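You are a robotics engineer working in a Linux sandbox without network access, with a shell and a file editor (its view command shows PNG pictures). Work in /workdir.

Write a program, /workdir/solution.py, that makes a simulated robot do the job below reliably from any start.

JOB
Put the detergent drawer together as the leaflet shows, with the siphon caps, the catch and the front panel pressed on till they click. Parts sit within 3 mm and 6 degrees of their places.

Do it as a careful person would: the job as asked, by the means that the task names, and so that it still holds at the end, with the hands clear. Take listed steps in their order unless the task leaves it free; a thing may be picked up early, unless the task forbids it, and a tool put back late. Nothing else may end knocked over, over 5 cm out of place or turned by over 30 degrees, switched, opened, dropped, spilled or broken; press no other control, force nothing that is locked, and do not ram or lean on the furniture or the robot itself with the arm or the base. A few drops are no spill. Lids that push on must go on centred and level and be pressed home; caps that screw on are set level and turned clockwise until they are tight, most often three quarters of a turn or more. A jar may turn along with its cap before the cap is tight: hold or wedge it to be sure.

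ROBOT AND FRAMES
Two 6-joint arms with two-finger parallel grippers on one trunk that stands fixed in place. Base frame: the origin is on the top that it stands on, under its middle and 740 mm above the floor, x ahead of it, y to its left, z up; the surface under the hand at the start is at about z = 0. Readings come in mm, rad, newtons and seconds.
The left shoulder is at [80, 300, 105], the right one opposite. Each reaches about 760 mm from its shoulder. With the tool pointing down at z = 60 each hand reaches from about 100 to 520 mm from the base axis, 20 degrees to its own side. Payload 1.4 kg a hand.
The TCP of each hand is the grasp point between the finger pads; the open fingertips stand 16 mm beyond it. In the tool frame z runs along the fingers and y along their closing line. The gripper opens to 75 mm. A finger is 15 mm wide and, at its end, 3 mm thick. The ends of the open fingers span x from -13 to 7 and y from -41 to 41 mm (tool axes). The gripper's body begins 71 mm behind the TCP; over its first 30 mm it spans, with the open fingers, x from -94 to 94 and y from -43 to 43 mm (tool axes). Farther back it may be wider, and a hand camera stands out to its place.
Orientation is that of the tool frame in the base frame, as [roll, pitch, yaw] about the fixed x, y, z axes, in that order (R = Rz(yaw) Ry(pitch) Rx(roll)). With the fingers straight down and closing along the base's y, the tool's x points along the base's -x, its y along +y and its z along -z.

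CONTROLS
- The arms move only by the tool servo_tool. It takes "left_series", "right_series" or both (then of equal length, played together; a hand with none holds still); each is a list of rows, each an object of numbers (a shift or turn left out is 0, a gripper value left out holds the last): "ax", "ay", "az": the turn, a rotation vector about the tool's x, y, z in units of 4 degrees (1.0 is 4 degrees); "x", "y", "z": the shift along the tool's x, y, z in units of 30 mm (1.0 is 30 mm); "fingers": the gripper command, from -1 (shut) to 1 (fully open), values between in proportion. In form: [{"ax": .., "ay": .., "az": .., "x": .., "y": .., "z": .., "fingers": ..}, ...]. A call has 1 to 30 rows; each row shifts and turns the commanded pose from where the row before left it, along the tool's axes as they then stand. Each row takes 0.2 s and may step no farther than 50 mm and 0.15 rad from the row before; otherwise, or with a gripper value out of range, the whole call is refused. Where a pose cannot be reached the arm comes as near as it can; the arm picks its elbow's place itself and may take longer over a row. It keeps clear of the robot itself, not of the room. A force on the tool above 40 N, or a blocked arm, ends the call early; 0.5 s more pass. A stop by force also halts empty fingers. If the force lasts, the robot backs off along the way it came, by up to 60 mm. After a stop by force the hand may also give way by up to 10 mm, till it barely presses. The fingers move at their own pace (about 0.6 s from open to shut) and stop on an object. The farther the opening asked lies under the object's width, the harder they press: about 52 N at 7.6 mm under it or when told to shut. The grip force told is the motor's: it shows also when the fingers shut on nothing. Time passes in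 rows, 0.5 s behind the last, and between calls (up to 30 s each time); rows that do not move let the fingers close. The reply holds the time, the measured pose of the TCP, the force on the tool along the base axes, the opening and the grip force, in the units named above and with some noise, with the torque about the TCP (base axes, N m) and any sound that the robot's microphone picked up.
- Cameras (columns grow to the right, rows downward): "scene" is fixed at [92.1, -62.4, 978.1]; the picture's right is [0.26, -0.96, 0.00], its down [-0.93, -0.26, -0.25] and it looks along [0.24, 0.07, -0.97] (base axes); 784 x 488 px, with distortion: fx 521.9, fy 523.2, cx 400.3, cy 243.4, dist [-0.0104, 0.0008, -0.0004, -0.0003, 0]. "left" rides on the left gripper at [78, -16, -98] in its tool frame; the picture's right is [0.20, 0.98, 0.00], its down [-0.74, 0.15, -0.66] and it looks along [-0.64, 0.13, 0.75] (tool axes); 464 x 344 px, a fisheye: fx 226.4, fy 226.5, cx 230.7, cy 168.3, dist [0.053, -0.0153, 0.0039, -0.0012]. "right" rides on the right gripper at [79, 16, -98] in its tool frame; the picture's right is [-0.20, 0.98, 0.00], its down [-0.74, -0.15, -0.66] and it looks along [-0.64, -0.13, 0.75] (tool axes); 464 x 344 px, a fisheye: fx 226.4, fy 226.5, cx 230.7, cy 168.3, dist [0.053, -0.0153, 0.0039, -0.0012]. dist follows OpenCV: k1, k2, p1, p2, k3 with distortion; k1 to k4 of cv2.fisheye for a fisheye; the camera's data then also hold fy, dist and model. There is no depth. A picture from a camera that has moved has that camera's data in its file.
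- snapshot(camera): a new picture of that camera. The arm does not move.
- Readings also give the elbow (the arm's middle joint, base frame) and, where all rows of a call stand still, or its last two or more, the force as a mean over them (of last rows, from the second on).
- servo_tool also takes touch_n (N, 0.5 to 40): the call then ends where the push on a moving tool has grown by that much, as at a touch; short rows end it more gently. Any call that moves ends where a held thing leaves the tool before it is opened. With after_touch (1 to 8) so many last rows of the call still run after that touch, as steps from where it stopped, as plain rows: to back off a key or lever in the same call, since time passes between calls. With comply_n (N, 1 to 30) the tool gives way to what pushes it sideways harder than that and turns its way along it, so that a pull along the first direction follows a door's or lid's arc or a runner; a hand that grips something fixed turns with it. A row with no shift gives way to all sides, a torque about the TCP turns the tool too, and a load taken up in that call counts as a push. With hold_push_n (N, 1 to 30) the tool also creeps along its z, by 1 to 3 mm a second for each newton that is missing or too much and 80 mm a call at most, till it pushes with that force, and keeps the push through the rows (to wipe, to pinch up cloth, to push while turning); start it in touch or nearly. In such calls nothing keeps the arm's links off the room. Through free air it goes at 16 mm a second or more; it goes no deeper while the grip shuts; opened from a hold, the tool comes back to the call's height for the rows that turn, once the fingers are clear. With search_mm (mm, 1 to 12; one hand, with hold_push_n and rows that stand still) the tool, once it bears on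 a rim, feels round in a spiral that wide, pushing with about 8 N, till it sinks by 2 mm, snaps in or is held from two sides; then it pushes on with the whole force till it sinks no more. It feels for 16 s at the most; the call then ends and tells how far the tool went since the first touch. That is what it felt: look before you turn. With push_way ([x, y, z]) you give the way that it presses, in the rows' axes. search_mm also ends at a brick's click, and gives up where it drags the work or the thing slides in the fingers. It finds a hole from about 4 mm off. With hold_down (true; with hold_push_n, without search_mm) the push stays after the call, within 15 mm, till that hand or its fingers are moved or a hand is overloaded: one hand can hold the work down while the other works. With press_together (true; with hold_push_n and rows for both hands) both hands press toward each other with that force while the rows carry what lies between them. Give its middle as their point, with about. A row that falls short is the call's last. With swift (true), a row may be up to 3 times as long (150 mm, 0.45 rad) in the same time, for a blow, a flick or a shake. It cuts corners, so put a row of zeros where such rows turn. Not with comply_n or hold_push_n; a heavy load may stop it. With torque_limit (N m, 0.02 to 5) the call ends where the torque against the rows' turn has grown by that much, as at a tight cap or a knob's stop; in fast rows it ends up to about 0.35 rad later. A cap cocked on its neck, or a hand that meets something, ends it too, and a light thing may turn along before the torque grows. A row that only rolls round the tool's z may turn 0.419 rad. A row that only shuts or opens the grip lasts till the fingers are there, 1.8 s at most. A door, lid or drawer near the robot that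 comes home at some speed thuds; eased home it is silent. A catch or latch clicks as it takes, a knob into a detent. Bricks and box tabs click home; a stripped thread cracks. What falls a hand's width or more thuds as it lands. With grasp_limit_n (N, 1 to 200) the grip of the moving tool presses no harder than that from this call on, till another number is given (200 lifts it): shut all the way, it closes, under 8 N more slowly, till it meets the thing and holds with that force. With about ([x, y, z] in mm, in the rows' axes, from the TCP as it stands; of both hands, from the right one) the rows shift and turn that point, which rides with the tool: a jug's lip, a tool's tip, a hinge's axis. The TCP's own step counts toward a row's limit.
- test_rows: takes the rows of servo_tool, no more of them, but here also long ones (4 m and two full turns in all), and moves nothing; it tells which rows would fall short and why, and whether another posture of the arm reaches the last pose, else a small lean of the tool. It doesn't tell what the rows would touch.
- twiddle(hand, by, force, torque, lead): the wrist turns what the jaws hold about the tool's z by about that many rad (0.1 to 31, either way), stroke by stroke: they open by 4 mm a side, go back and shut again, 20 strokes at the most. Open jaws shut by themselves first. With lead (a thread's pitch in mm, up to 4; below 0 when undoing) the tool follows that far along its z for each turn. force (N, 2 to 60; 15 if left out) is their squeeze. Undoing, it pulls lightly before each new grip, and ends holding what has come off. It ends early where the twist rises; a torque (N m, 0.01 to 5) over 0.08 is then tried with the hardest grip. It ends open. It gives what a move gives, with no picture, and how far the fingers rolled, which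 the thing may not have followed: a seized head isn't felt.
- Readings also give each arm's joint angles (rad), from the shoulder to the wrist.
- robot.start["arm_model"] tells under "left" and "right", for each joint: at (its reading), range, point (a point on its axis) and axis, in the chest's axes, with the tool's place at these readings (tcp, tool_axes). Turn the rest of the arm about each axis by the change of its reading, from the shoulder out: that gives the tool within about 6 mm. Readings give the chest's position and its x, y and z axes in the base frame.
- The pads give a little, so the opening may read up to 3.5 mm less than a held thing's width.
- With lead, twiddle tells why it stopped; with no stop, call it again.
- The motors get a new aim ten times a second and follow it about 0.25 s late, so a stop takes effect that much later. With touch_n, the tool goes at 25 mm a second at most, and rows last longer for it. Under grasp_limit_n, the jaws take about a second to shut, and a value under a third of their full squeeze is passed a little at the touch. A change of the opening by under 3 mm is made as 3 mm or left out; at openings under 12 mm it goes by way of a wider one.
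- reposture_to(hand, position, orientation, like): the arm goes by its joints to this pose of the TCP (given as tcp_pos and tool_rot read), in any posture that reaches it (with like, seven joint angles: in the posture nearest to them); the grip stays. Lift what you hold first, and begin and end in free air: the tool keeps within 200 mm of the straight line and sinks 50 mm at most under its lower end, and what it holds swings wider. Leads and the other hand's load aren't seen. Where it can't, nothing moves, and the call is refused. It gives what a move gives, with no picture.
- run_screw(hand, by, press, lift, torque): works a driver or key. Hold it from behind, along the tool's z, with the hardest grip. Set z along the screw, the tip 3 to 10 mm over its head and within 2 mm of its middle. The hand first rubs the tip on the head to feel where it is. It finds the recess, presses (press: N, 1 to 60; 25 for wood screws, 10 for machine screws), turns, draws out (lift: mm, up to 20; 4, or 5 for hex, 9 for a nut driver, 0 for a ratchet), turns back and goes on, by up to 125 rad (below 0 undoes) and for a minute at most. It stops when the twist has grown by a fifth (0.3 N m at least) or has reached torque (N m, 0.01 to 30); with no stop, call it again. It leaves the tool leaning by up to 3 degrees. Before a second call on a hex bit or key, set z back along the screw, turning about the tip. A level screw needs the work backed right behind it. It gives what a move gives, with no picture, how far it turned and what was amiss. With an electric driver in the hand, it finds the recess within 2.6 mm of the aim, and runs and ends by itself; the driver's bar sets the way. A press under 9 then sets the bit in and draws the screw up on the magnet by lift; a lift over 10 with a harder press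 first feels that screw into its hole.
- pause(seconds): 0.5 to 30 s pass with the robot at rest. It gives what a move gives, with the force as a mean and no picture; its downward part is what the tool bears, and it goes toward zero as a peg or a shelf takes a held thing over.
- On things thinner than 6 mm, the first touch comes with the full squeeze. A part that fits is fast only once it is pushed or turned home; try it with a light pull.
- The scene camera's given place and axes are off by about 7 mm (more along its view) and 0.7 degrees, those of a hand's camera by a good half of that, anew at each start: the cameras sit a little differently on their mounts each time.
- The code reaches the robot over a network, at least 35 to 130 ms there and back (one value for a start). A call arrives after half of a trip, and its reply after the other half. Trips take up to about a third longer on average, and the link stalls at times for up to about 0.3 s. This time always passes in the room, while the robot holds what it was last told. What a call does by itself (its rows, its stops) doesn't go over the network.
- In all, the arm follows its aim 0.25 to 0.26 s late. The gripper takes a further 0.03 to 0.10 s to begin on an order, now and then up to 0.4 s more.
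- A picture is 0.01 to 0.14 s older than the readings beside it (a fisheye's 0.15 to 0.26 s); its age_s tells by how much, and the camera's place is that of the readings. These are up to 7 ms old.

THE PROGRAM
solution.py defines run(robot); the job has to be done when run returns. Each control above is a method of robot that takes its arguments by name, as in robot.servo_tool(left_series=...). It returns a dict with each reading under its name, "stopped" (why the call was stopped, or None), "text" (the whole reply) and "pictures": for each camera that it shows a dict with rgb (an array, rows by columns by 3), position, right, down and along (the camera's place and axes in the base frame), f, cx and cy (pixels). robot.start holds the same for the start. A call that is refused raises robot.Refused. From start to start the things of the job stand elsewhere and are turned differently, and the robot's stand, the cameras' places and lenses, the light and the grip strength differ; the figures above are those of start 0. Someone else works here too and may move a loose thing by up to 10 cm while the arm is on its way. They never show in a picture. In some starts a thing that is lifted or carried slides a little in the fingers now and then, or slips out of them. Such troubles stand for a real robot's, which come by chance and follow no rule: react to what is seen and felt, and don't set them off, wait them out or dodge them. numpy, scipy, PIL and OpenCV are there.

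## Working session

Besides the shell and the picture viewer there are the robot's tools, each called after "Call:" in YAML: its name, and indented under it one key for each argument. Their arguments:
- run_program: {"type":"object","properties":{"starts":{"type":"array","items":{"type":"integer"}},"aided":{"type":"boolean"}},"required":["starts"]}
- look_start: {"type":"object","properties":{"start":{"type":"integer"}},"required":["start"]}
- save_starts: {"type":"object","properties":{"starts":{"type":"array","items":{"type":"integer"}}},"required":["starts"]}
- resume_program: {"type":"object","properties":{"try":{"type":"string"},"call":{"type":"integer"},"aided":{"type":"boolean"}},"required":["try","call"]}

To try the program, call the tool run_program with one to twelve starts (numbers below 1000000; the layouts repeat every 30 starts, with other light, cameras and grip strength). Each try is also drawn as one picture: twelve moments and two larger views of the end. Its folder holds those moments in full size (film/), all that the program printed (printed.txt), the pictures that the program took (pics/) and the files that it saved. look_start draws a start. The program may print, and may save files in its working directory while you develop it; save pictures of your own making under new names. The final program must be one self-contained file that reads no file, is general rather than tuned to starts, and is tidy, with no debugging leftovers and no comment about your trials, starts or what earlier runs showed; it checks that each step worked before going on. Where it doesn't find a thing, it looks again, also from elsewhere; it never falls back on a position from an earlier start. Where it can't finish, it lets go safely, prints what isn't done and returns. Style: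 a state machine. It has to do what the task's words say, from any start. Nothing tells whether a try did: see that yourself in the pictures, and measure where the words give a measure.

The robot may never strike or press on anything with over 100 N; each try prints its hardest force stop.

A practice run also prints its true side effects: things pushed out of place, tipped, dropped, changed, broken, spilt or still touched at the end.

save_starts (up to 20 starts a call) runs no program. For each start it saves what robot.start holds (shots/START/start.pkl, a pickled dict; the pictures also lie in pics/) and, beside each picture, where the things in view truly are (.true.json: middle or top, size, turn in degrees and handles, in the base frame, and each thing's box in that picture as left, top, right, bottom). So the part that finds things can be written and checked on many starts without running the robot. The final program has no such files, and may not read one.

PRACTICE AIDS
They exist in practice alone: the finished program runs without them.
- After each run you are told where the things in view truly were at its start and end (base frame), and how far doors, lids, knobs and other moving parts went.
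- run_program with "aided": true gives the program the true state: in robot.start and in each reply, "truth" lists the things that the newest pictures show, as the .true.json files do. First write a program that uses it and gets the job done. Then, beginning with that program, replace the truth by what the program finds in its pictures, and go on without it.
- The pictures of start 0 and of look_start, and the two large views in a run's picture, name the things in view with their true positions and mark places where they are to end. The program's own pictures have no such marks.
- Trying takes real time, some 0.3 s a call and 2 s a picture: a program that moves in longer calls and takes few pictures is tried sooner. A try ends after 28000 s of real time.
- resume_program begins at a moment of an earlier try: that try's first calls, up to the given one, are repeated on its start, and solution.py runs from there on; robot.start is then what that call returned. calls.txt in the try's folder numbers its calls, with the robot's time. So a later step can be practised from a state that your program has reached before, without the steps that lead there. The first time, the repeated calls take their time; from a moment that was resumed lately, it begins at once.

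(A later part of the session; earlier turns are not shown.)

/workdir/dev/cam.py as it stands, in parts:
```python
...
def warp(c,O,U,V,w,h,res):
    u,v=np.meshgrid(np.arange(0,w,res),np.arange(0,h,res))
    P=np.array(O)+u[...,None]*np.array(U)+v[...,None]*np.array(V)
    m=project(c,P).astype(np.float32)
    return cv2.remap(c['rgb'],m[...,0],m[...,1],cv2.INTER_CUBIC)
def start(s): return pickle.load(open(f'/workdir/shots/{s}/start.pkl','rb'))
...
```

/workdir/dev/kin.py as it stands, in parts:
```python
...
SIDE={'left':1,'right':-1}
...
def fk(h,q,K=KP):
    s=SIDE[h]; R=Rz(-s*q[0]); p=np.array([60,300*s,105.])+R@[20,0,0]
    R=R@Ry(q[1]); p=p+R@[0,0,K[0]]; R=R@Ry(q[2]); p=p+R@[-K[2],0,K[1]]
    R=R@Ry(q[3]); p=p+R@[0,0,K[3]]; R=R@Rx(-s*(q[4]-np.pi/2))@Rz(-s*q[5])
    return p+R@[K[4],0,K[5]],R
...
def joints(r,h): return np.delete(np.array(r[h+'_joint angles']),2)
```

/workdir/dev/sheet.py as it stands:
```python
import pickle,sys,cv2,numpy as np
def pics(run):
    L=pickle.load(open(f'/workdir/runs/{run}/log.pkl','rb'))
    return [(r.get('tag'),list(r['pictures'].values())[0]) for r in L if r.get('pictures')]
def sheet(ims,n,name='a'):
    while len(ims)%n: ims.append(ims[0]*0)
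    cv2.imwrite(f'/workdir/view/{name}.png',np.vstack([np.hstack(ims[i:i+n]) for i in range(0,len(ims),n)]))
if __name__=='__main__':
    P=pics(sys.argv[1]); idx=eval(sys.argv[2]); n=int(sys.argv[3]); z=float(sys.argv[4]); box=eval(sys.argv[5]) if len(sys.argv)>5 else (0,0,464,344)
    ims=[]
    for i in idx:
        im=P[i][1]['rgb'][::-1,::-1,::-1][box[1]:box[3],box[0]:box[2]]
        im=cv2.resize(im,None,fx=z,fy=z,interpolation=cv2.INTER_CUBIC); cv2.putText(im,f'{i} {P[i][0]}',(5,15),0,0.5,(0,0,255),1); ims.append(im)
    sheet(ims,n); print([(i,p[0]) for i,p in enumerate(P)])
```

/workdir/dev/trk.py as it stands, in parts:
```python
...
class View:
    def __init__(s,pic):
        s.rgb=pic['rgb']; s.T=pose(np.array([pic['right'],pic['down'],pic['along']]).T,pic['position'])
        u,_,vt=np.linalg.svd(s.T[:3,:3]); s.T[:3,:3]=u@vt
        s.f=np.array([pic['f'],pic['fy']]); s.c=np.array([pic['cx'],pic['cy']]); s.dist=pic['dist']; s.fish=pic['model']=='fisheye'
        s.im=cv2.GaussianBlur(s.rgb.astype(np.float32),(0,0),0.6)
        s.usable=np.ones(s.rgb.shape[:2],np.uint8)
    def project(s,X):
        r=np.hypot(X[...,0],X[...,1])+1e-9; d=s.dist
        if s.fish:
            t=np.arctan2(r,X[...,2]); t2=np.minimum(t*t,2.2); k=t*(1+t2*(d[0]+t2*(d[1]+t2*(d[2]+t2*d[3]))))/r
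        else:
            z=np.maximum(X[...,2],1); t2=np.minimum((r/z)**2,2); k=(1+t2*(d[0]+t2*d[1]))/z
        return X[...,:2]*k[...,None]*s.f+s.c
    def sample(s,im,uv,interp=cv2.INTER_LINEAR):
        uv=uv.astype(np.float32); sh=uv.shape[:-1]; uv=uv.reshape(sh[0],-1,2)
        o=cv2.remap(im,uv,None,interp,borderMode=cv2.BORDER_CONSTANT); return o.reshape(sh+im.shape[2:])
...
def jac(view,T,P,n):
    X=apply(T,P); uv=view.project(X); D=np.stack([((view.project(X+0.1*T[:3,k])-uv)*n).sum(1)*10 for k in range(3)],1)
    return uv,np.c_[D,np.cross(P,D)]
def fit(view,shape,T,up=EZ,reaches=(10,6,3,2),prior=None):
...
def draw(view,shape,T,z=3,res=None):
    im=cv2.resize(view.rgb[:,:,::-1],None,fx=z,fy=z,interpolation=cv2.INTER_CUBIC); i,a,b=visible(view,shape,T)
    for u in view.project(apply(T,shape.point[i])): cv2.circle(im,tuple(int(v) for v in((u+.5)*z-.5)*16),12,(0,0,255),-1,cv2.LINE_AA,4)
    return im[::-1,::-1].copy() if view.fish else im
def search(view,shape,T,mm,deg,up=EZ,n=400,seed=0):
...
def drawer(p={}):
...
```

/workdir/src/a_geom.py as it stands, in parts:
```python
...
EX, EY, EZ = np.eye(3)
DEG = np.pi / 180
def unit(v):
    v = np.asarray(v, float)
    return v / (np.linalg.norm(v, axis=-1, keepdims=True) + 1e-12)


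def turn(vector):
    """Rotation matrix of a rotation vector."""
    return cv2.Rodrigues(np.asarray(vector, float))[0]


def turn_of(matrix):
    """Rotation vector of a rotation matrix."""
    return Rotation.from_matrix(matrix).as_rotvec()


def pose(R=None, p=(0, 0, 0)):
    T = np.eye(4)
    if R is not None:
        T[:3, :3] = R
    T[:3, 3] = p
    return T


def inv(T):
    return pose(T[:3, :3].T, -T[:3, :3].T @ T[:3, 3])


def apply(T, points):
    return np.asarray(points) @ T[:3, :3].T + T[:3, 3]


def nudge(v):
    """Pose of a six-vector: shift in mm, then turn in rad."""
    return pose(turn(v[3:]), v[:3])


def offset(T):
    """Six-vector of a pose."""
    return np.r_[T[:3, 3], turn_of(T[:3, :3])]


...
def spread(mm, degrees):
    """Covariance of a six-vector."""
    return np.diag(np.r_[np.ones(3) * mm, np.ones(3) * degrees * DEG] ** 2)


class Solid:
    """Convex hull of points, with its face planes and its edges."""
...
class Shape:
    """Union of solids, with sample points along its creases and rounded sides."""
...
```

```bash
cd /workdir; cat runs/007_start27/printed.txt | cut -c1-170 | head -62; python3 dev/sheet.py 007_start27 "[0,1,4,5,8,9,10,11,12,13,14,15]" 4 0.85 >/dev/null
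```

```text
goq left [368. 300. 335.] [-3.  -1.5  0. ] [-0.   0.8  0.1] [1.9, -1.3, 4.6]
goq right [ 368. -300.  335.] [-3.8  3.4 -7.9] [0.8 2.  0.2] [0.0, 0.6, -1.3]
goq left [330. 480. 150.] [-1.1 -2.1  0.2] [ 0.4 -0.4 -0.9] [-6.0, -5.6, -4.0]
goq right [ 330. -480.  150.] [ 3.9 -0.3  4.8] [-0.7 -1.6 -0.4] [-1.6, 0.3, 0.5]
1 75.0 75.0 0.1 13.0
0.4 53.0 53.0 0.0 14.5
-0.2 30.1 30.1 0.0 16.0
-0.7 10.8 10.8 0.1 17.4
-1 0.0 0.0 44.0 18.9
goq left [368. 300. 335.] [-0.9  2.4 -1.7] [-0.2  0.8  1.1] [2.1, 1.0, 4.8]
goq right [ 368. -300.  335.] [-3.1  0.5 -8.3] [0.2 2.1 0.5] [-1.2, -2.7, -2.2]
goq right [ 300. -110.  150.] [4.1 2.7 5.9] [ 1.5 -1.6  0.3] [0.7, 0.0, 2.0]
goq left [296.  54. 240.] [ 3.5  2.  -2.1] [0.8 1.2 1.2] [4.4, 0.1, 2.7]
goq right [314. -59. 150.] [ 1.   3.6 -2.6] [-0.1  0.2  1.3] [4.5, 4.5, 2.6]
goq right [293. -75. 150.] [ 1.8  4.  -3.2] [-0.2  0.4 -0.5] [3.3, 3.4, 2.3]
goq right [ 286. -107.  150.] [ 1.6  4.  -3. ] [-0.3  0.4 -0.5] [4.1, 2.4, 1.5]
goq right [ 302. -135.  150.] [ 2.   2.7 -2.2] [-0.2  0.3 -0.5] [4.1, 3.6, 1.6]
goq right [ 338. -144.  150.] [ 1.8  2.3 -2.5] [-0.3  0.3 -0.6] [2.7, 3.1, 0.8]
goq right [ 366. -127.  150.] [ 1.3  1.6 -2.6] [-0.3  0.2 -0.8] [3.0, 2.0, 0.6]
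goq right [ 368. -300.  335.] [ -1.4  -0.2 -11. ] [-0.8  2.6  0.4] [-0.6, 1.1, -4.2]
goq left [330.  60. 110.] [-0.7  1.7  2. ] [-0.8 -0.3 -0.4] [-5.6, 5.8, -3.1]
step [3. 0. 0.] [-2.2  0.8  2.6] [-0.9 -0.5 -0.3] [  0. -28.  28. -16.  -5.  -3.] [-6.1, 5.2, -3.5]
step [3. 0. 0.] [-2.4 -0.2  2.1] [-0.9 -0.4 -0. ] [  3. -26.  26. -15.  -5.   0.] [-7.0, 5.9, -3.8]
step [3. 0. 0.] [-3.  -1.4  2.6] [-0.9 -0.4 -0. ] [  4. -25.  21. -13.  -5.   5.] [-7.2, 5.1, -4.1]
step [3. 0. 0.] [-4.4 -2.1  2.6] [-0.7 -0.3  0. ] [  9. -24.  23. -12.  -5.   8.] [-7.3, 5.3, -3.2]
step [3. 0. 0.] [-3.9 -2.6  2.6] [-0.7 -0.3  0.1] [  8. -21.  19. -10.  -5.  10.] [-8.3, 5.9, -3.0]
step [-3. -0. -0.] [-1.1 -2.8  2.8] [-0.7 -0.3  0.1] [  4. -10.   2.  -3.  -5.   6.] [-2.9, 2.7, -1.7]
step [-3. -0. -0.] [ 1.8 -3.3  3. ] [-0.8 -0.3  0. ] [  1.   0. -15.   1.  -5.   1.] [2.4, -2.7, 4.3]
step [-3. -0. -0.] [ 1.  -1.3 -1.3] [-0.1  0.5 -0. ] [ -1.   9. -12.   7.  -5.  -2.] [4.0, -2.8, 2.1]
step [-3. -0. -0.] [ 1.   0.6 -4.3] [ 0.6  1.1 -0. ] [ -6.  19. -11.  12.  -7.  -7.] [6.3, -4.1, 2.2]
step [-3. -0. -0.] [ 1.5  1.6 -6.9] [ 0.8  1.5 -0.3] [ -7.  28. -11.  13.  -7. -12.] [6.5, -3.7, 0.5]
step [-3. -0. -0.] [ 1.6  1.9 -5.6] [ 0.6  1.3 -0.3] [ -9.  24. -11.  13.  -7. -13.] [6.7, -4.4, 2.7]
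step [-3. -0. -0.] [ 1.2  0.6 -5.3] [ 0.6  1.3 -0.3] [ -7.  26. -14.  15.  -7. -10.] [7.0, -4.6, 3.0]
step [3. 0. 0.] [-1.6  0.6 -5.5] [ 0.7  1.2 -0.1] [-2. 16.  1.  7. -7. -5.] [4.2, -2.5, 0.8]
step [3. 0. 0.] [-4.   1.9 -5.6] [ 0.7  1.3 -0.1] [ 0.  6. 17.  4. -5. -1.] [-2.2, 1.6, -2.2]
step [0. 3. 0.] [-3.2 -0.6 -5.5] [0.7 1.3 0. ] [ 4. 15.  3.  7. -5.  5.] [-0.2, -1.7, -0.8]
step [0. 3. 0.] [-2.7 -3.2 -5.5] [0.6 1.2 0.1] [  7.  22. -11.  12.  -5.  10.] [3.8, -4.9, 0.6]
step [0. 3. 0.] [-2.8 -4.4 -6.2] [0.8 1.3 0.3] [ 10.  27. -12.  11.  -5.  14.] [5.8, -6.4, 2.8]
step [0. 3. 0.] [-3.2 -3.8 -5.8] [0.8 1.3 0.3] [11. 23. -9. 10. -5. 13.] [5.1, -6.2, 1.4]
step [0. 3. 0.] [-2.2 -3.9 -5.5] [0.6 1.2 0.1] [  9.  27. -15.  13.  -5.  11.] [5.4, -5.6, 2.6]
step [-0. -3. -0.] [-2.4 -1.  -5.5] [0.6 1.2 0.1] [ 4. 18. -2.  8. -5.  6.] [3.2, -3.7, 1.1]
step [-0. -3. -0.] [-3.   1.3 -5.5] [0.7 1.3 0. ] [-1. 10. 11.  6. -5.  0.] [0.1, -0.9, -1.1]
step [-0. -3. -0.] [-2.9  3.1 -5. ] [ 0.6  1.1 -0.1] [-3.  1. 20.  2. -5. -6.] [-3.0, 3.1, -2.9]
step [-0. -3. -0.] [-1.3  3.5 -2.1] [ 0.1  0.6 -0.1] [-6. -8. 20. -3. -5. -9.] [-3.2, 3.5, -3.4]
step [-0. -3. -0.] [0.2 3.3 0.4] [-0.3  0.1 -0.3] [ -9. -15.  20.  -8.  -5. -14.] [-4.8, 5.0, -2.5]
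step [-0. -3. -0.] [-0.4  2.7  3.3] [-0.8 -0.3 -0.3] [ -7. -25.  20.  -8.  -5. -12.] [-5.6, 5.9, -3.3]
step [-0. -3. -0.] [0.5 3.1 2.7] [-0.8 -0.3 -0.2] [ -9. -24.  22.  -9.  -5. -12.] [-5.9, 6.6, -3.7]
step [0. 3. 0.] [0.7 0.1 2.8] [-0.8 -0.3 -0.2] [ -3. -15.   7.  -6.  -5.  -6.] [-2.3, 2.2, -0.7]
step [0. 3. 0.] [ 0.9 -2.3  2.8] [-0.8 -0.3 -0.2] [ 0. -5. -7. -1. -5. -1.] [1.6, -2.0, 1.9]
step [0. 0. 3.] [ 0.7 -1.6 -0. ] [-0.7 -0.3 -0. ] [  0.  -6.   6. -10.  -5.  -3.] [-1.4, 1.3, -1.4]
step [0. 0. 3.] [-1.6  0.  -2. ] [-0.2  0.2 -0.1] [ 2. -8. 16. -9. -5. -1.] [-3.7, 4.4, -3.4]
step [0. 0. 3.] [-1.3  0.5 -1.4] [-0.3  0.2 -0. ] [ 0. -9. 18. -9. -5. -3.] [-5.6, 4.7, -2.9]
step [0. 0. 3.] [-1.9  0.1 -1.6] [-0.2  0.2 -0.1] [  0. -11.  21. -10.  -5.  -3.] [-4.4, 4.2, -3.3]
step [0. 0. 3.] [-1.  -0.3  0.3] [-0.5 -0.  -0.1] [  0. -12.  14.  -9.  -5.  -3.] [-4.1, 3.5, -2.7]
step [-0. -0. -3.] [-0.7 -0.6  3.1] [-0.6 -0.1 -0.1] [  0. -11.  -0.   2.  -5.  -3.] [-1.6, 2.0, -0.9]
step [-0. -0. -3.] [-0.9 -0.4  5.1] [-0.5 -0.  -0.1] [  0.  -9. -10.  12.  -5.  -3.] [2.3, -2.4, 2.8]
step [-0. -0. -3.] [-1.2 -0.4  4.7] [-0.4  0.  -0.1] [  2.  -8. -10.  12.  -5.  -1.] [2.3, -2.0, 2.4]
step [-0. -0. -3.] [-0.4 -0.4  4.9] [-0.4  0.  -0.1] [  0.  -6. -14.  15.  -5.  -3.] [2.5, -1.6, 2.6]
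step [-0. -0. -3.] [-1.3 -0.3  3.5] [-0.3  0.2 -0. ] [ 0. -5. -9. 13. -5. -1.] [2.1, -1.3, 1.8]
step [-0. -0. -3.] [-0.4 -0.9  3.9] [-0.4 -0.  -0. ] [  0.  -4. -13.  13.  -5.  -1.] [2.5, -2.2, 2.5]
step [-0. -0. -3.] [-0.8 -0.9  3.7] [-0.3  0.1 -0. ] [  0.  -4. -11.  12.  -5.  -1.] [2.9, -2.7, 3.1]
step [0. 0. 3.] [-0.9 -0.7  0.8] [-0.3  0.2 -0.1] [ 0. -4.  1.  1. -5. -1.] [0.6, 0.0, 1.2]
```

View /workdir/view/a.png

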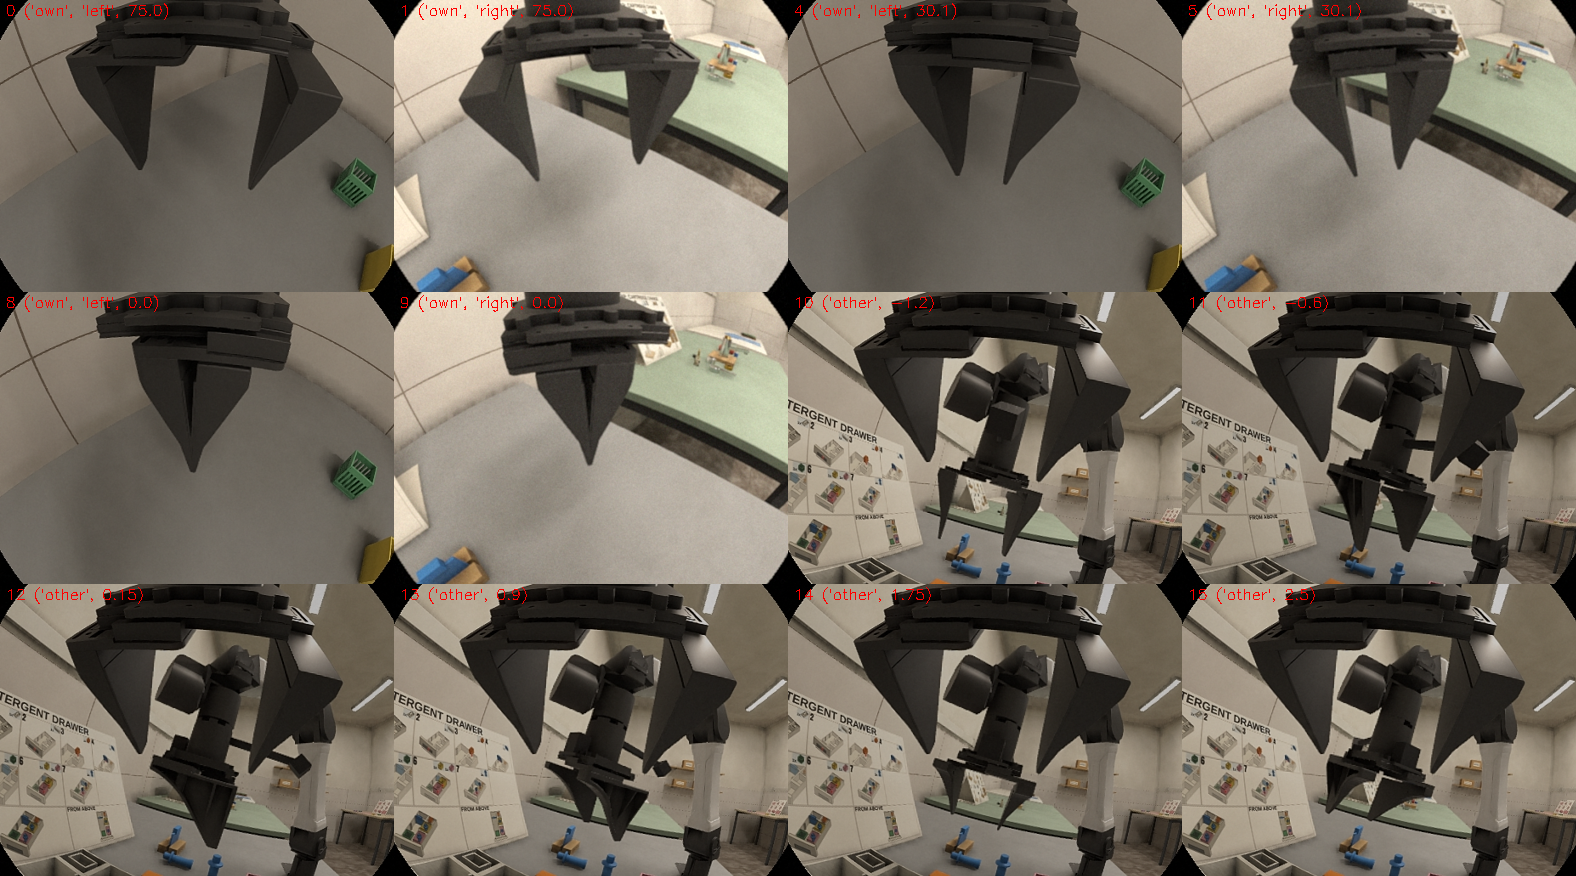

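```bash
cd /workdir/dev; cat > t4.py <<'E'
from trk import *
from sheet import pics,sheet
from cam import warp
L=[r for r in pickle.load(open('../runs/007_start27/log.pkl','rb')) if r.get('tag',[0])[0]=='other']
ims=[]
for k,ax in((2,0),(0,1)):
    r=L[k]; s=r['state']; R=Rotation.from_euler('xyz',s['right_tool_rot']).as_matrix(); p=np.array(s['right_tcp_pos'])
    c=r['pictures']['left']; print(R.T@(c['position']-p))
    O=p+R[:,1]*38*np.sign((c['position']-p)@R[:,1]) if ax==0 else p
    im=warp(c,O-R[:,ax]*130-R[:,2]*230,R[:,ax],R[:,2],260,280,1/3)[:,:,::-1]; im=(255*(im/255.)**0.55).astype(np.uint8).copy()
    for y in range(-220,41,20): cv2.line(im,(0,(230+y)*3),(30,(230+y)*3),(0,0,255)); cv2.putText(im,str(y),(2,(230+y)*3-2),0,0.4,(0,0,255))
    for x in range(-120,121,20): cv2.line(im,((130+x)*3,810),((130+x)*3,840),(0,0,255)); cv2.putText(im,str(x),((130+x)*3+1,835),0,0.4,(0,0,255))
    ims.append(im)
sheet(ims,2)
E
python3 t4.py
```

```text
[-18.66219213 279.86808868 -66.43813306]
[232.90261917  44.77703427 -65.30633342]
```

View /workdir/view/a.png

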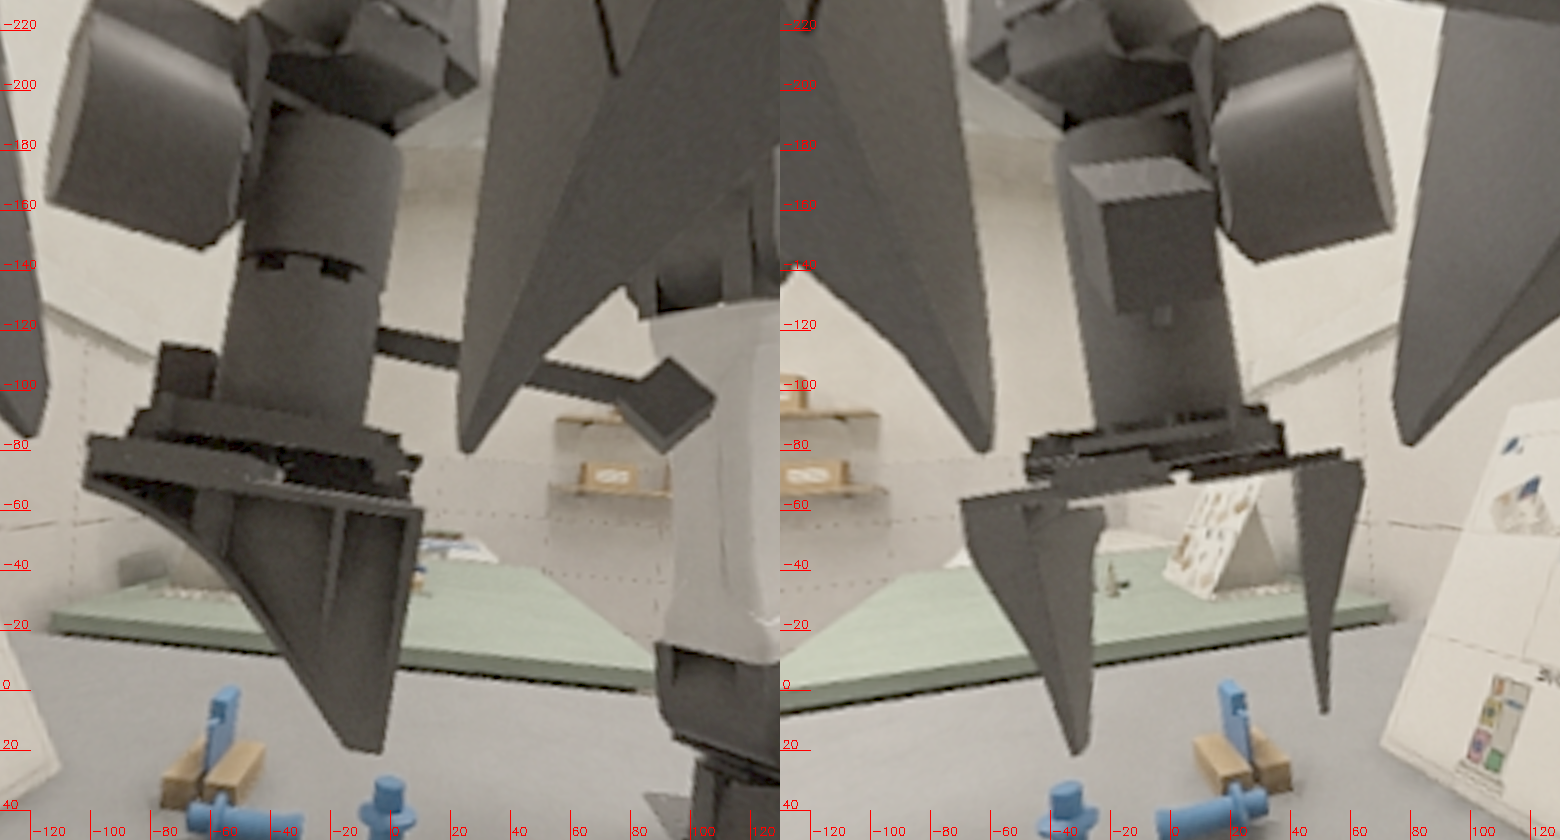

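```bash
cd /workdir/dev; cat > t5.py <<'E'
from trk import *
from sheet import pics,sheet
from cam import start
def tool(d,h): return pose(Rotation.from_euler('xyz',d[h+'_tool_rot']).as_matrix(),d[h+'_tcp_pos'])
for h in('left','right'):
    M=np.array([inv(tool(start(s),h))@View(start(s)['pictures'][h]).T for s in range(30)])
    print(h,M.mean(0).round(4),M.std(0).round(3)[:3,3],M.std(0)[:3,:3].max(),{(start(s)['pictures'][h]['cx'],start(s)['pictures'][h]['cy']) for s in range(30)})
def fingers(w):
    return Shape([Solid([(x,s*(w/2+y),z) for x,y,z in[(6.5,0,16),(6.5,3,16),(-6,0,16),(-6,3,16),(6.5,0,-65),(6.5,22,-65),(-42,0,-42),(-42,14,-42),(-42,0,-65),(-42,22,-65)]]) for s in(-1,1)])
ims=[]
for s,h in((3,'left'),(3,'right'),(9,'left'),(9,'right')):
    d=start(s); v=View(d['pictures'][h]); v.rgb=(255*(v.rgb/255.)**0.55).astype(np.uint8)
    ims.append(draw(v,fingers(75),inv(v.T)@tool(d,h),2.2)[60:520,130:900])
sheet(ims,2)
E
python3 t5.py
```

```text
left [[ 2.02700e-01 -7.38600e-01 -6.43000e-01  7.85709e+01]
 [ 9.79200e-01  1.52900e-01  1.33200e-01 -1.63276e+01]
 [-1.00000e-04 -6.56600e-01  7.54200e-01 -9.76022e+01]
 [ 0.00000e+00  0.00000e+00  0.00000e+00  1.00000e+00]] [0.803 0.667 0.67 ] 0.0009607847415833816 {(230.7, 168.3)}
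right [[-2.03200e-01 -7.38500e-01 -6.42900e-01  7.86185e+01]
 [ 9.79100e-01 -1.53100e-01 -1.33600e-01  1.63123e+01]
 [ 2.00000e-04 -6.56600e-01  7.54200e-01 -9.83021e+01]
 [ 0.00000e+00  0.00000e+00  0.00000e+00  1.00000e+00]] [0.21  0.141 0.243] 0.0009827506310160434 {(230.7, 168.3)}
```

View /workdir/view/a.png

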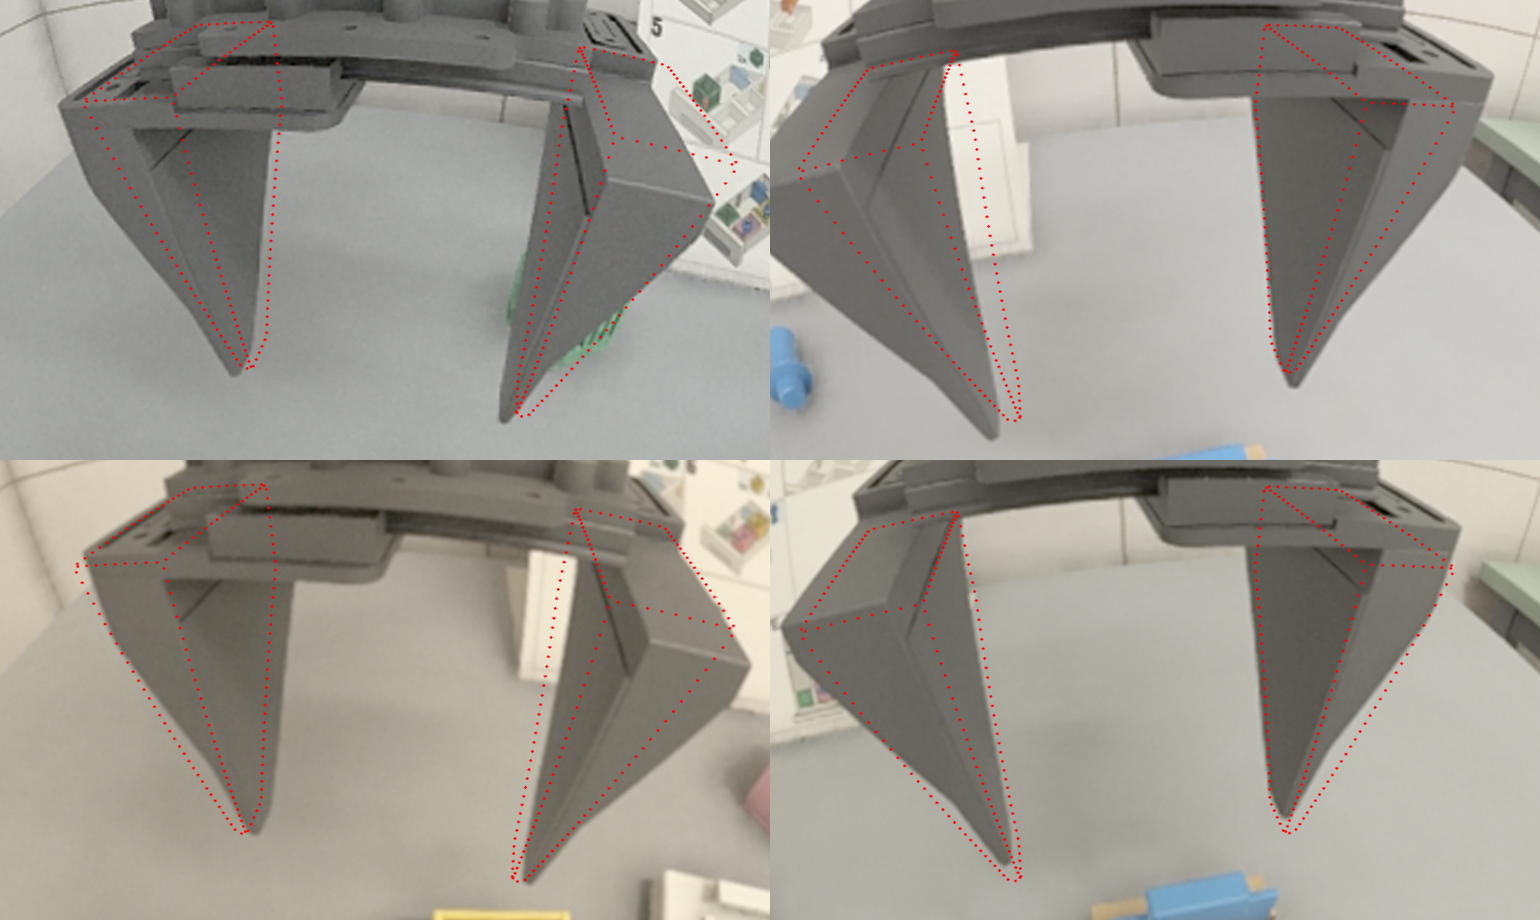

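```bash
cd /workdir/dev; cat > t6.py <<'E'
from trk import *
from sheet import pics,sheet
from cam import start
from scipy.optimize import least_squares
def tool(d,h): return pose(Rotation.from_euler('xyz',d[h+'_tool_rot']).as_matrix(),d[h+'_tcp_pos'])
def mount(h):
    s=1 if h=='left' else -1; R=np.array([[.203*s,-.7386,-.643],[.9792,.153*s,.1334*s],[0,-.6566,.7542]]); u,_,vt=np.linalg.svd(R); return pose(u@vt,[78.6,-16.3*s,-98.1])
def outline(w,p):
    xb1,xb0,t0,t1,z1,t2,xb2=p; xf=6.5
    poly=np.array([(xb2,0,-42),(xb1,0,0),(xb0,0,16),(xf,0,16),(xf,t0,16),(xf,t1,z1),(xf,t2,-40)]); P=[];A=[];S=[]
    for s in(-1,1):
        Q=poly*[1,s,1]+[0,s*w/2,0]
        for (a,b),n in zip(zip(Q,Q[1:]),(16,7,5,3,8,14)):
            for f in np.linspace(0,1,n+2)[1:-1]: P.append(a+(b-a)*f); A.append(unit(b-a)); S.append(s)
    return np.array(P),np.array(A),np.array(S)
def normals(v,T,P,A,S):
    uv=v.project(apply(T,P)); t=unit(v.project(apply(T,P+A))-uv); return uv,t,np.c_[-t[:,1],t[:,0]]*S[:,None]*SG
SG=1
p=np.array([-15,-6,2.5,4.5,-3,16,-42.])
obs=[[h,View(start(s)['pictures'][h]),start(s)[h+'_gripper_width'],np.zeros(6)] for s in range(30) for h in('left','right')]
obs+=[[t[1],View(c),t[2],np.zeros(6)] for t,c in pics('007_start27')[:8]]
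v=obs[0][1]; P,A,S=outline(75,p); uv,t,n=normals(v,inv(mount('left')),P,A,S)
if (v.sample(v.im,(uv+6*n)[:,None])-v.sample(v.im,(uv-6*n)[:,None])).mean()<0: SG=-1
G=np.array(list(itertools.product(np.arange(-12,12.1,1.5),repeat=3)))
for o in obs:
    h,v,w,_=o; T=inv(mount(h)); P,A,S=outline(w,p); uv,t,n=normals(v,T,P,A,S); g=cv2.GaussianBlur(np.log(v.im.mean(-1)+10),(0,0),1.5); g=np.dstack([cv2.Sobel(g,-1,1,0),cv2.Sobel(g,-1,0,1)])/8
    sc=np.tanh((v.sample(g,v.project(apply(T,P[None]+G[:,None])))*n).sum(-1)/.1).mean(1); o[3]=np.r_[G[sc.argmax()],0,0,0]
W=np.linalg.inv(spread(4,0.4))
for it in range(8):
    H=np.eye(7)*.05; b=np.zeros(7); e=[]
    for o in obs:
        h,v,w,x=o; T=inv(mount(h))@nudge(x); P,A,S=outline(w,p); uv,t,n=normals(v,T,P,A,S); s=np.arange(-4,4.01,.25)
        pr=v.sample(v.im,uv[:,None]+s[None,:,None]*n[:,None],cv2.INTER_CUBIC).mean(-1); g=pr[:,4:]-pr[:,:-4]; s=s[2:-2]; j=np.clip(g.argmax(1),1,len(s)-2); a=np.arange(len(j)); r=s[j]+.125*(g[a,j-1]-g[a,j+1])/np.minimum(g[a,j-1]-2*g[a,j]+g[a,j+1],-1e-6); r=np.clip(r,-4,4)
        wt=np.clip(g[a,j]/10,0,1)/(1+(r/(1.5 if it<4 else .6))**2)/.5**2; _,J=jac(v,T,P,n)
        B=np.stack([((v.project(apply(T,outline(w,p+.1*np.eye(7)[k])[0]))-uv)*n).sum(1)*10 for k in range(7)],1)
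        Hp=np.linalg.inv((J.T*wt)@J+W); gx=(J.T*wt)@r-W@x; C=(B.T*wt)@J; H+=(B.T*wt)@B-C@Hp@C.T; b+=(B.T*wt)@r-C@Hp@gx; o[3]=x+Hp@gx; e.append(np.sqrt((wt*r*r).sum()/wt.sum()))
    p+=np.linalg.solve(H,b); print(p.round(2),np.mean(e).round(3))
X=np.array([o[3] for o in obs]); X[:,3:]/=DEG
print(X[:60:2].mean(0).round(2),X[1:60:2].mean(0).round(2),X[:60].std(0).round(2)); print(X[54:56].round(2)); print(X[60:].round(2))
# steps
D=drawer(); Wd=pose(turn(EZ*-90*DEG),[360,0,0]); T=None; M=mount('left')@nudge(-X[54]*[1,1,1,DEG,DEG,DEG])
M=inv(inv(mount('left'))@nudge(X[54]*[1,1,1,DEG,DEG,DEG]))
for r in pickle.load(open('../runs/007_start27/log.pkl','rb')):
    if r.get('tag',[0])[0]!='step': continue
    v=View(r['pictures']['left']); Tt=v.T@inv(mount('left'))
    T=search(v,D,inv(v.T)@Wd,5,3) if T is None else inv(v.T)@last; T,res=fit(v,D,T,reaches=(5,3,2,2)); last=v.T@T
    true=Wd@inv(T)@inv(M); print(r['tag'][1:],(true[:3,3]-Tt[:3,3]).round(1),(turn_of(true[:3,:3]@Tt[:3,:3].T)/DEG).round(2),(tool(r['state'],'left')[:3,3]-Tt[:3,3]).round(1))
E
python3 t6.py
```

```text
[-18.85  -4.95   2.19   5.95  -7.72  17.67 -46.38] 1.106
[-19.42  -5.73   2.17   6.75 -10.61  18.21 -47.45] 0.773
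[-19.38  -5.55   2.31   7.02 -11.62  18.43 -47.63] 0.493
[-19.4   -5.5    2.37   7.05 -11.7   18.5  -47.62] 0.429
[-19.19  -5.47   2.35   7.12 -11.51  18.79 -47.59] 0.329
[-19.1   -5.42   2.37   7.14 -11.41  18.89 -47.56] 0.346
[-19.02  -5.37   2.4    7.16 -11.37  18.93 -47.7 ] 0.326
[-18.97  -5.35   2.43   7.18 -11.36  18.97 -47.83] 0.314
[-0.26 -0.04 -0.4   0.23 -0.36  0.47] [ 0.95  0.73 -1.38 -0.01 -0.37 -0.33] [3.95 2.47 3.42 0.25 0.19 0.45]
[[ 6.48  1.08 -3.54  0.25 -0.49  0.51]
 [-5.62  1.53  4.01  0.06 -0.38 -0.05]]
[[ 6.43  1.03 -3.66  0.28 -0.46  0.4 ]
 [-5.7   1.53  4.01 -0.01 -0.44 -0.09]
 [ 6.67  0.93 -4.15  0.25 -0.55  0.37]
 [-5.23  1.65  3.25  0.04 -0.43 -0.03]
 [ 6.92  0.78 -4.72  0.1  -0.71  0.04]
 [-4.65  1.82  2.4   0.21 -0.54  0.18]
 [ 0.22  3.11  8.21 -0.79 -0.04 -1.64]
 [-3.1   2.01  0.52  0.48 -0.81  0.97]]
(0, 3) [-1.2  5.3 -0.2] [-0.53  2.09  1.85] [ 0.4 -0.8  0.4]
(0, 3) [-2.1  4.3 -0.4] [-0.54  2.12  1.7 ] [ 0.2 -1.   0.1]
(0, 3) [-2.5  3.6  0.1] [-0.62  1.95  1.62] [ 0.2 -1.2  0.5]
(0, 3) [-2.4  3.4 -0.2] [-0.53  2.07  1.63] [ 0.4 -1.1  0.4]
(0, 3) [-2.4  3.6  0.2] [-0.57  2.05  1.67] [ 0.4 -1.2  0.3]
(0, -3) [-2.2  4.  -0.2] [-0.47  2.15  1.66] [ 0.4 -1.1  0.4]
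(0, -3) [-2.2  4.6 -0.3] [-0.41  2.22  1.72] [ 0.4 -1.   0.6]
(0, -3) [-1.6  5.4 -0.5] [-0.36  2.27  1.9 ] [ 0.6 -1.1  0.2]
(0, -3) [-1.5  5.8 -0.8] [-0.31  2.31  1.97] [ 0.6 -1.3  0.4]
(0, -3) [-1.   6.2 -0.8] [-0.28  2.33  2.04] [ 0.5 -1.   0.4]
(0, -3) [-1.4  6.  -0.5] [-0.25  2.34  1.93] [ 0.3 -1.   0.5]
(0, -3) [-1.6  5.9 -0.6] [-0.21  2.32  1.91] [ 0.2 -1.3  0.6]
(0, 3) [-1.7  5.6 -0.5] [-0.29  2.25  1.97] [ 0.1 -1.4  0.6]
(0, 3) [-2.   4.5 -0.6] [-0.4   2.17  1.85] [ 0.4 -1.2  0.4]
(1, 3) [-2.6  4.  -0.6] [-0.36  2.2   1.74] [ 0.6 -1.1  0.3]
(1, 3) [-3.1  3.8 -0.6] [-0.32  2.26  1.72] [ 0.3 -1.   0.2]
(1, 3) [-3.1  4.1 -0.7] [-0.28  2.32  1.74] [ 0.4 -1.   0.4]
(1, 3) [-3.2  4.  -0.6] [-0.31  2.3   1.8 ] [ 0.3 -1.   0.7]
(1, 3) [-3.3  3.9 -0.5] [-0.31  2.29  1.78] [ 0.1 -1.   0.4]
(1, -3) [-2.9  4.1 -0.5] [-0.33  2.25  1.74] [ 0.  -1.   0.4]
(1, -3) [-2.1  4.9 -0.3] [-0.39  2.21  1.89] [ 0.3 -0.9  0.5]
(1, -3) [-1.5  5.5 -0.5] [-0.44  2.15  2.  ] [ 0.4 -1.   0.2]
(1, -3) [-1.1  5.7 -0.4] [-0.45  2.14  2.01] [ 0.2 -1.3  0.5]
(1, -3) [-1.2  5.7 -0.5] [-0.42  2.14  1.9 ] [ 0.5 -1.1  0.3]
(1, -3) [-0.8  5.8 -0.1] [-0.5   2.05  1.83] [ 0.4 -0.8  0.6]
(1, -3) [-1.   5.6 -0.3] [-0.48  2.07  1.86] [ 0.2 -1.1  0.4]
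(1, 3) [-1.5  5.7 -0.2] [-0.4   2.15  1.9 ] [ 0.2 -1.1  0.5]
(1, 3) [-2.   5.2 -0.2] [-0.36  2.2   1.81] [-0.1 -0.9  0.5]
(2, 3) [-1.5  4.5 -0.4] [-0.46  2.1   1.8 ] [ 0.3 -1.   0.5]
(2, 3) [-1.3  4.6 -0.7] [-0.47  2.06  1.88] [ 0.4 -1.2  0.3]
(2, 3) [-1.2  4.1 -0.5] [-0.51  2.04  1.81] [ 0.6 -1.   0.7]
(2, 3) [-1.   4.2 -0.8] [-0.53  2.    1.84] [ 0.3 -1.4  0.4]
(2, 3) [-1.6  4.5 -0.5] [-0.46  2.04  1.83] [ 0.2 -1.   0.3]
(2, -3) [-2.   4.8 -0.3] [-0.38  2.13  1.83] [ 0.1 -1.   0.3]
(2, -3) [-2.3  5.3 -0.3] [-0.3   2.24  1.83] [ 0.4 -1.   0.3]
(2, -3) [-2.2  5.6 -0.1] [-0.24  2.3   1.85] [ 0.1 -0.6  0.6]
(2, -3) [-2.6  5.4 -0. ] [-0.22  2.33  1.78] [ 0.3 -0.8  0.5]
(2, -3) [-2.3  5.2 -0.2] [-0.29  2.27  1.83] [ 0.2 -1.2  0.2]
(2, -3) [-2.7  5.8  0.2] [-0.23  2.36  1.83] [ 0.1 -0.8  0.5]
(2, -3) [-2.2  5.6 -0.2] [-0.23  2.35  1.8 ] [ 0.3 -1.1  0.4]
(2, 3) [-1.7  5.1 -0.5] [-0.35  2.22  1.82] [ 0.4 -1.   0.4]
(2, 3) [-1.5  5.1 -0.4] [-0.42  2.09  1.83] [ 0.2 -0.8  0.6]
```

```bash
cd /workdir/dev; python3 - <<'E'
src=open('t6.py').read()
open('fing.py','w').write(src[:src.index('SG=1')]+'''
PF=np.array([-19,-5.35,2.4,7.2,-11.4,19,-47.8]); SG=1
GRID=np.array(list(itertools.product(np.arange(-12,12.1,1.5),repeat=3)))
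def calib(h,v,w=75):
    global SG
    T=inv(mount(h)); P,A,S=outline(w,PF); SG=1; uv,t,n=normals(v,T,P,A,S)
    if ((uv-uv[S==S[0]].mean(0))*n)[S==S[0]].sum()<0: SG=-1; n=-n
    g=cv2.GaussianBlur(np.log(v.im.mean(-1)+10),(0,0),1.5); g=np.dstack([cv2.Sobel(g,-1,1,0),cv2.Sobel(g,-1,0,1)])/8
    sc=np.tanh((v.sample(g,v.project(apply(T,P[None]+GRID[:,None])))*n).sum(-1)/.1).mean(1); x=np.r_[GRID[sc.argmax()],0,0,0]; W=np.linalg.inv(spread(4,0.1))
    for it in range(8):
        T=inv(mount(h))@nudge(x); uv,t,n=normals(v,T,P,A,S); s=np.arange(-4,4.01,.25)
        pr=v.sample(v.im,uv[:,None]+s[None,:,None]*n[:,None],cv2.INTER_CUBIC).mean(-1); g=pr[:,4:]-pr[:,:-4]; s=s[2:-2]; j=np.clip(g.argmax(1),1,len(s)-2); a=np.arange(len(j)); r=s[j]+.125*(g[a,j-1]-g[a,j+1])/np.minimum(g[a,j-1]-2*g[a,j]+g[a,j+1],-1e-6); r=np.clip(r,-4,4)
        wt=np.clip(g[a,j]/10,0,1)/(1+(r/(1.5 if it<4 else .6))**2)/.5**2; _,J=jac(v,T,P,n); x=x+np.linalg.solve((J.T*wt)@J+W,(J.T*wt)@r-W@x)
    return inv(inv(mount(h))@nudge(x))
''')
E
cat > t7.py <<'E'
from fing import *
exec(open('kin.py').read())
D=drawer(); Wd=pose(turn(EZ*-115*DEG),[227,69,0]); d=start(17); M={h:calib(h,View(d['pictures'][h])) for h in SIDE}
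L=pickle.load(open('../runs/005_start17/log.pkl','rb')); data={'left':[],'right':[]}
for k,r in enumerate(L):
    if not r.get('pictures'): st=r; continue
    h=list(r['pictures'])[0]; v=View(r['pictures'][h]); T0=inv(v.T)@Wd
    if data[h]: T0=inv(M[h])@inv(E)@inv(v.T@inv(mount(h)))@Wd
    uv=v.project(apply(T0,D.point)); 
    if ((uv>0)&(uv<[464,250])).all(1).mean()<0.45: continue
    T=search(v,D,T0,5,3); T,res=fit(v,D,T,reaches=(5,3,2,2))
    if res['score']<0.55: continue
    Tt=v.T@inv(mount(h)); true=Wd@inv(T)@inv(M[h]); E=inv(Tt)@true; q=joints(st,h); data[h].append((q,Tt,true))
    print(h,r['tag'],round(res['score'],2),q.round(2),'tool',E[:3,3].round(1),(turn_of(E[:3,:3])/DEG).round(1),'base',(true-Tt)[:3,3].round(1),(turn_of(true[:3,:3]@Tt[:3,:3].T)/DEG).round(1))
pickle.dump(data,open('t7.pkl','wb'))
def F(h,q): p,R=fk(h,q); return pose(R,p)
for h in SIDE:
  for name in('joints','tool','both'):
    def f(x):
        dq=x[:6]*(name!='tool'); dt=x[6:]*(name!='joints')
        return np.r_[np.ravel([offset(inv(Tt@inv(F(h,q))@F(h,q+dq)@nudge(dt))@true)/[1,1,1,.005,.005,.005] for q,Tt,true in data[h]]),x/np.r_[[.05]*6,5,5,5,.05,.05,.05]]
    r=least_squares(f,np.zeros(12)); e=r.fun[:-12].reshape(-1,6); print(h,name,(r.x[:6]/DEG).round(1),r.x[6:9].round(1),(r.x[9:]/DEG).round(1),'rms',(np.sqrt((e**2).mean(0))*[1,1,1,.29,.29,.29]).round(2))
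E
python3 t7.py
```

```text
right ('catch', 40, 75) 0.69 [0.58 0.41 1.44 1.38 1.43 0.07] tool [-4.   1.4  0.7] [ 4.  -2.9 -2.9] base [ 2.7  3.2 -0.8] [-1.7 -4.7  2.8]
right ('catch', 40, 45) 0.69 [ 0.66 -0.19  2.12  0.83  1.49 -0.06] tool [-3.8  1.6 -2.5] [ 3.7 -1.7 -2.8] base [0.9 2.7 3.8] [-2.  -4.3  1.1]
right ('catch', 0, 50) 0.83 [ 0.76 -0.05  1.98  0.96  1.74  0.64] tool [-1.3  4.4 -2.9] [ 1.8 -4.2 -2.6] base [-0.1  4.3  3.3] [-2.  -4.4  1.9]
right ('cap', 100, 50) 0.61 [ 1.3  -0.37  2.27  0.98  1.43 -0.55] tool [-9.6 -2.8 -0.3] [ 4.4  0.8 -3. ] base [-0.   9.6  3.1] [ 0.7 -5.1  1.6]
right ('cap', 140, 50) 0.84 [ 1.06 -0.4   2.12  1.36  1.28 -1.62] tool [-3.  -9.6 -2.2] [ 1.7  4.1 -3.1] base [2.2 9.4 3.7] [ 0.3 -4.9  2.2]
right ('soft', 50, 60) 0.59 [ 0.81 -0.03  1.96  1.1   1.52 -0.15] tool [-5.8  2.1 -1.5] [ 4.4 -1.5 -3.3] base [1.5 5.7 2.3] [-1.4 -4.9  2.7]
right ('soft', 100, 50) 0.7 [ 0.65 -0.37  1.97  1.35  1.32 -1.35] tool [-5.4 -4.8 -4.6] [ 3.   3.2 -2.9] base [1.9 5.2 6.5] [-1.5 -4.8  1.5]
right ('drawer', 60, 80) 0.62 [ 1.21  0.57  1.29  1.35  1.88 -1.06] tool [-10.5  -7.6  -7.9] [ 3.9  2.1 -2. ] base [-2.9 14.   5.1] [ 0.3 -3.9  2.9]
right ('drawer', 60, 55) 0.74 [ 0.9   0.47  1.4   1.09  1.52 -0.29] tool [-7.3  3.  -0.2] [ 4.4 -0.8 -3.4] base [-0.1  7.8  1.6] [-1.1 -4.9  2.5]
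right ('drawer', 70, 70) 0.73 [1.05 0.61 1.14 1.37 1.34 0.26] tool [-6.5  3.8  4.9] [ 3.9 -3.2 -3.3] base [ 1.   7.9 -4.2] [ 0.1 -5.4  2.7]
right ('drawer', 70, 45) 0.74 [ 1.23  0.24  1.7   0.82  1.53 -0.09] tool [-7.5  3.8  2. ] [ 4.  -1.1 -2.6] base [-1.9  8.4  0.9] [-0.1 -4.8  0.9]
right ('drawer', 40, 40) 0.71 [1.29 0.18 1.8  0.74 1.79 0.42] tool [-5.2  7.4 -0.4] [ 3.  -3.2 -2.9] base [-2.4  8.3  2.6] [-0.3 -5.1  1.3]
left ('drawer', -50, 85) 0.74 [ 1.19  0.45  1.5   1.31  1.89 -1.09] tool [-3.5 -4.7  0.4] [-1.3  0.6 -4.8] base [-5.5  0.7 -1.7] [-1.6 -2.5  4.1]
left ('drawer', -50, 60) 0.75 [ 0.81  0.4   1.52  1.12  1.51 -0.16] tool [ 1.2 -5.3  1. ] [-1.6 -0.8 -3.5] base [-5.  -2.2 -0.9] [ 0.1 -1.3  3.7]
left ('drawer', -60, 85) 0.76 [ 1.27  0.41  1.54  1.38  1.8  -0.78] tool [-4.2 -5.   2. ] [-1.5  0.1 -4.9] base [-6.  -0.6 -3.3] [-1.4 -2.5  4.2]
left ('drawer', -60, 50) 0.71 [ 0.92  0.01  1.98  0.86  1.49 -0.22] tool [ 2.4 -5.6  0.1] [-1.4 -0.7 -3.4] base [-6.  -0.3 -0.7] [-0.4 -0.6  3.7]
left ('drawer', -110, 55) 0.76 [ 1.    0.06  1.93  1.03  1.39 -1.04] tool [ 0.9 -4.9  0.5] [-1.6  0.8 -4.2] base [-4.   3.  -0.8] [ 0.3 -0.9  4.4]
left ('drawer', -70, 85) 0.78 [ 1.45  0.26  1.78  1.36  1.73 -0.59] tool [-4.7 -5.3  4. ] [-1.5 -0.2 -4.5] base [-6.3 -0.4 -5.2] [-1.5 -2.4  3.9]
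left ('drawer', -20, 40) 0.63 [ 1.58 -0.54  2.18  1.26  1.99  1.11] tool [ 4.9 -6.2 -0.1] [-0.2 -1.7 -3.7] base [-6.6 -3.9 -2. ] [-2.  -0.9  3.4]
left ('basket', 0, 75) 0.87 [ 0.24  0.35  1.52  1.39  1.78 -0.52] tool [ 0.4 -2.4 -2.9] [-1.4 -1.2 -4.5] base [-1.8 -2.1  2.7] [ 0.5 -2.8  3.9]
left ('basket', -40, 55) 0.65 [-0.02  0.05  1.84  1.09  1.41 -0.81] tool [ 3.3 -1.8 -6.1] [-1.5 -1.  -4.1] base [-4.4  2.   5.2] [-0.3 -1.1  4.3]
left joints [ 0.8 -1.   1.4 -1.4  1.   4.8] [0. 0. 0.] [0. 0. 0.] rms [2.81 1.64 3.17 0.43 0.48 0.5 ]
left tool [0. 0. 0. 0. 0. 0.] [ 0.1 -4.6 -0.1] [-1.3 -0.5 -4.2] rms [3.23 1.49 2.73 0.43 0.8  0.52]
left both [ 0.4 -0.3  2.5 -2.9  0.8  2.6] [ 0.4 -2.3 -9.2] [-0.5 -0.3 -2. ] rms [1.72 1.47 2.83 0.17 0.5  0.5 ]
right joints [ 2.7 -0.3  0.  -1.6  4.2 -0.3] [0. 0. 0.] [0. 0. 0.] rms [3.43 2.14 2.02 0.63 0.45 0.32]
right tool [0. 0. 0. 0. 0. 0.] [-5.8  0.2 -1.2] [ 3.5 -0.7 -2.9] rms [2.51 5.14 2.93 0.94 2.6  0.38]
right both [ 2.5 -0.1  0.5 -1.9  3.7 -0.3] [-2.  -0.7 -2.7] [ 0.9 -0.3 -0.2] rms [2.7  1.88 1.9  0.39 0.62 0.29]
```

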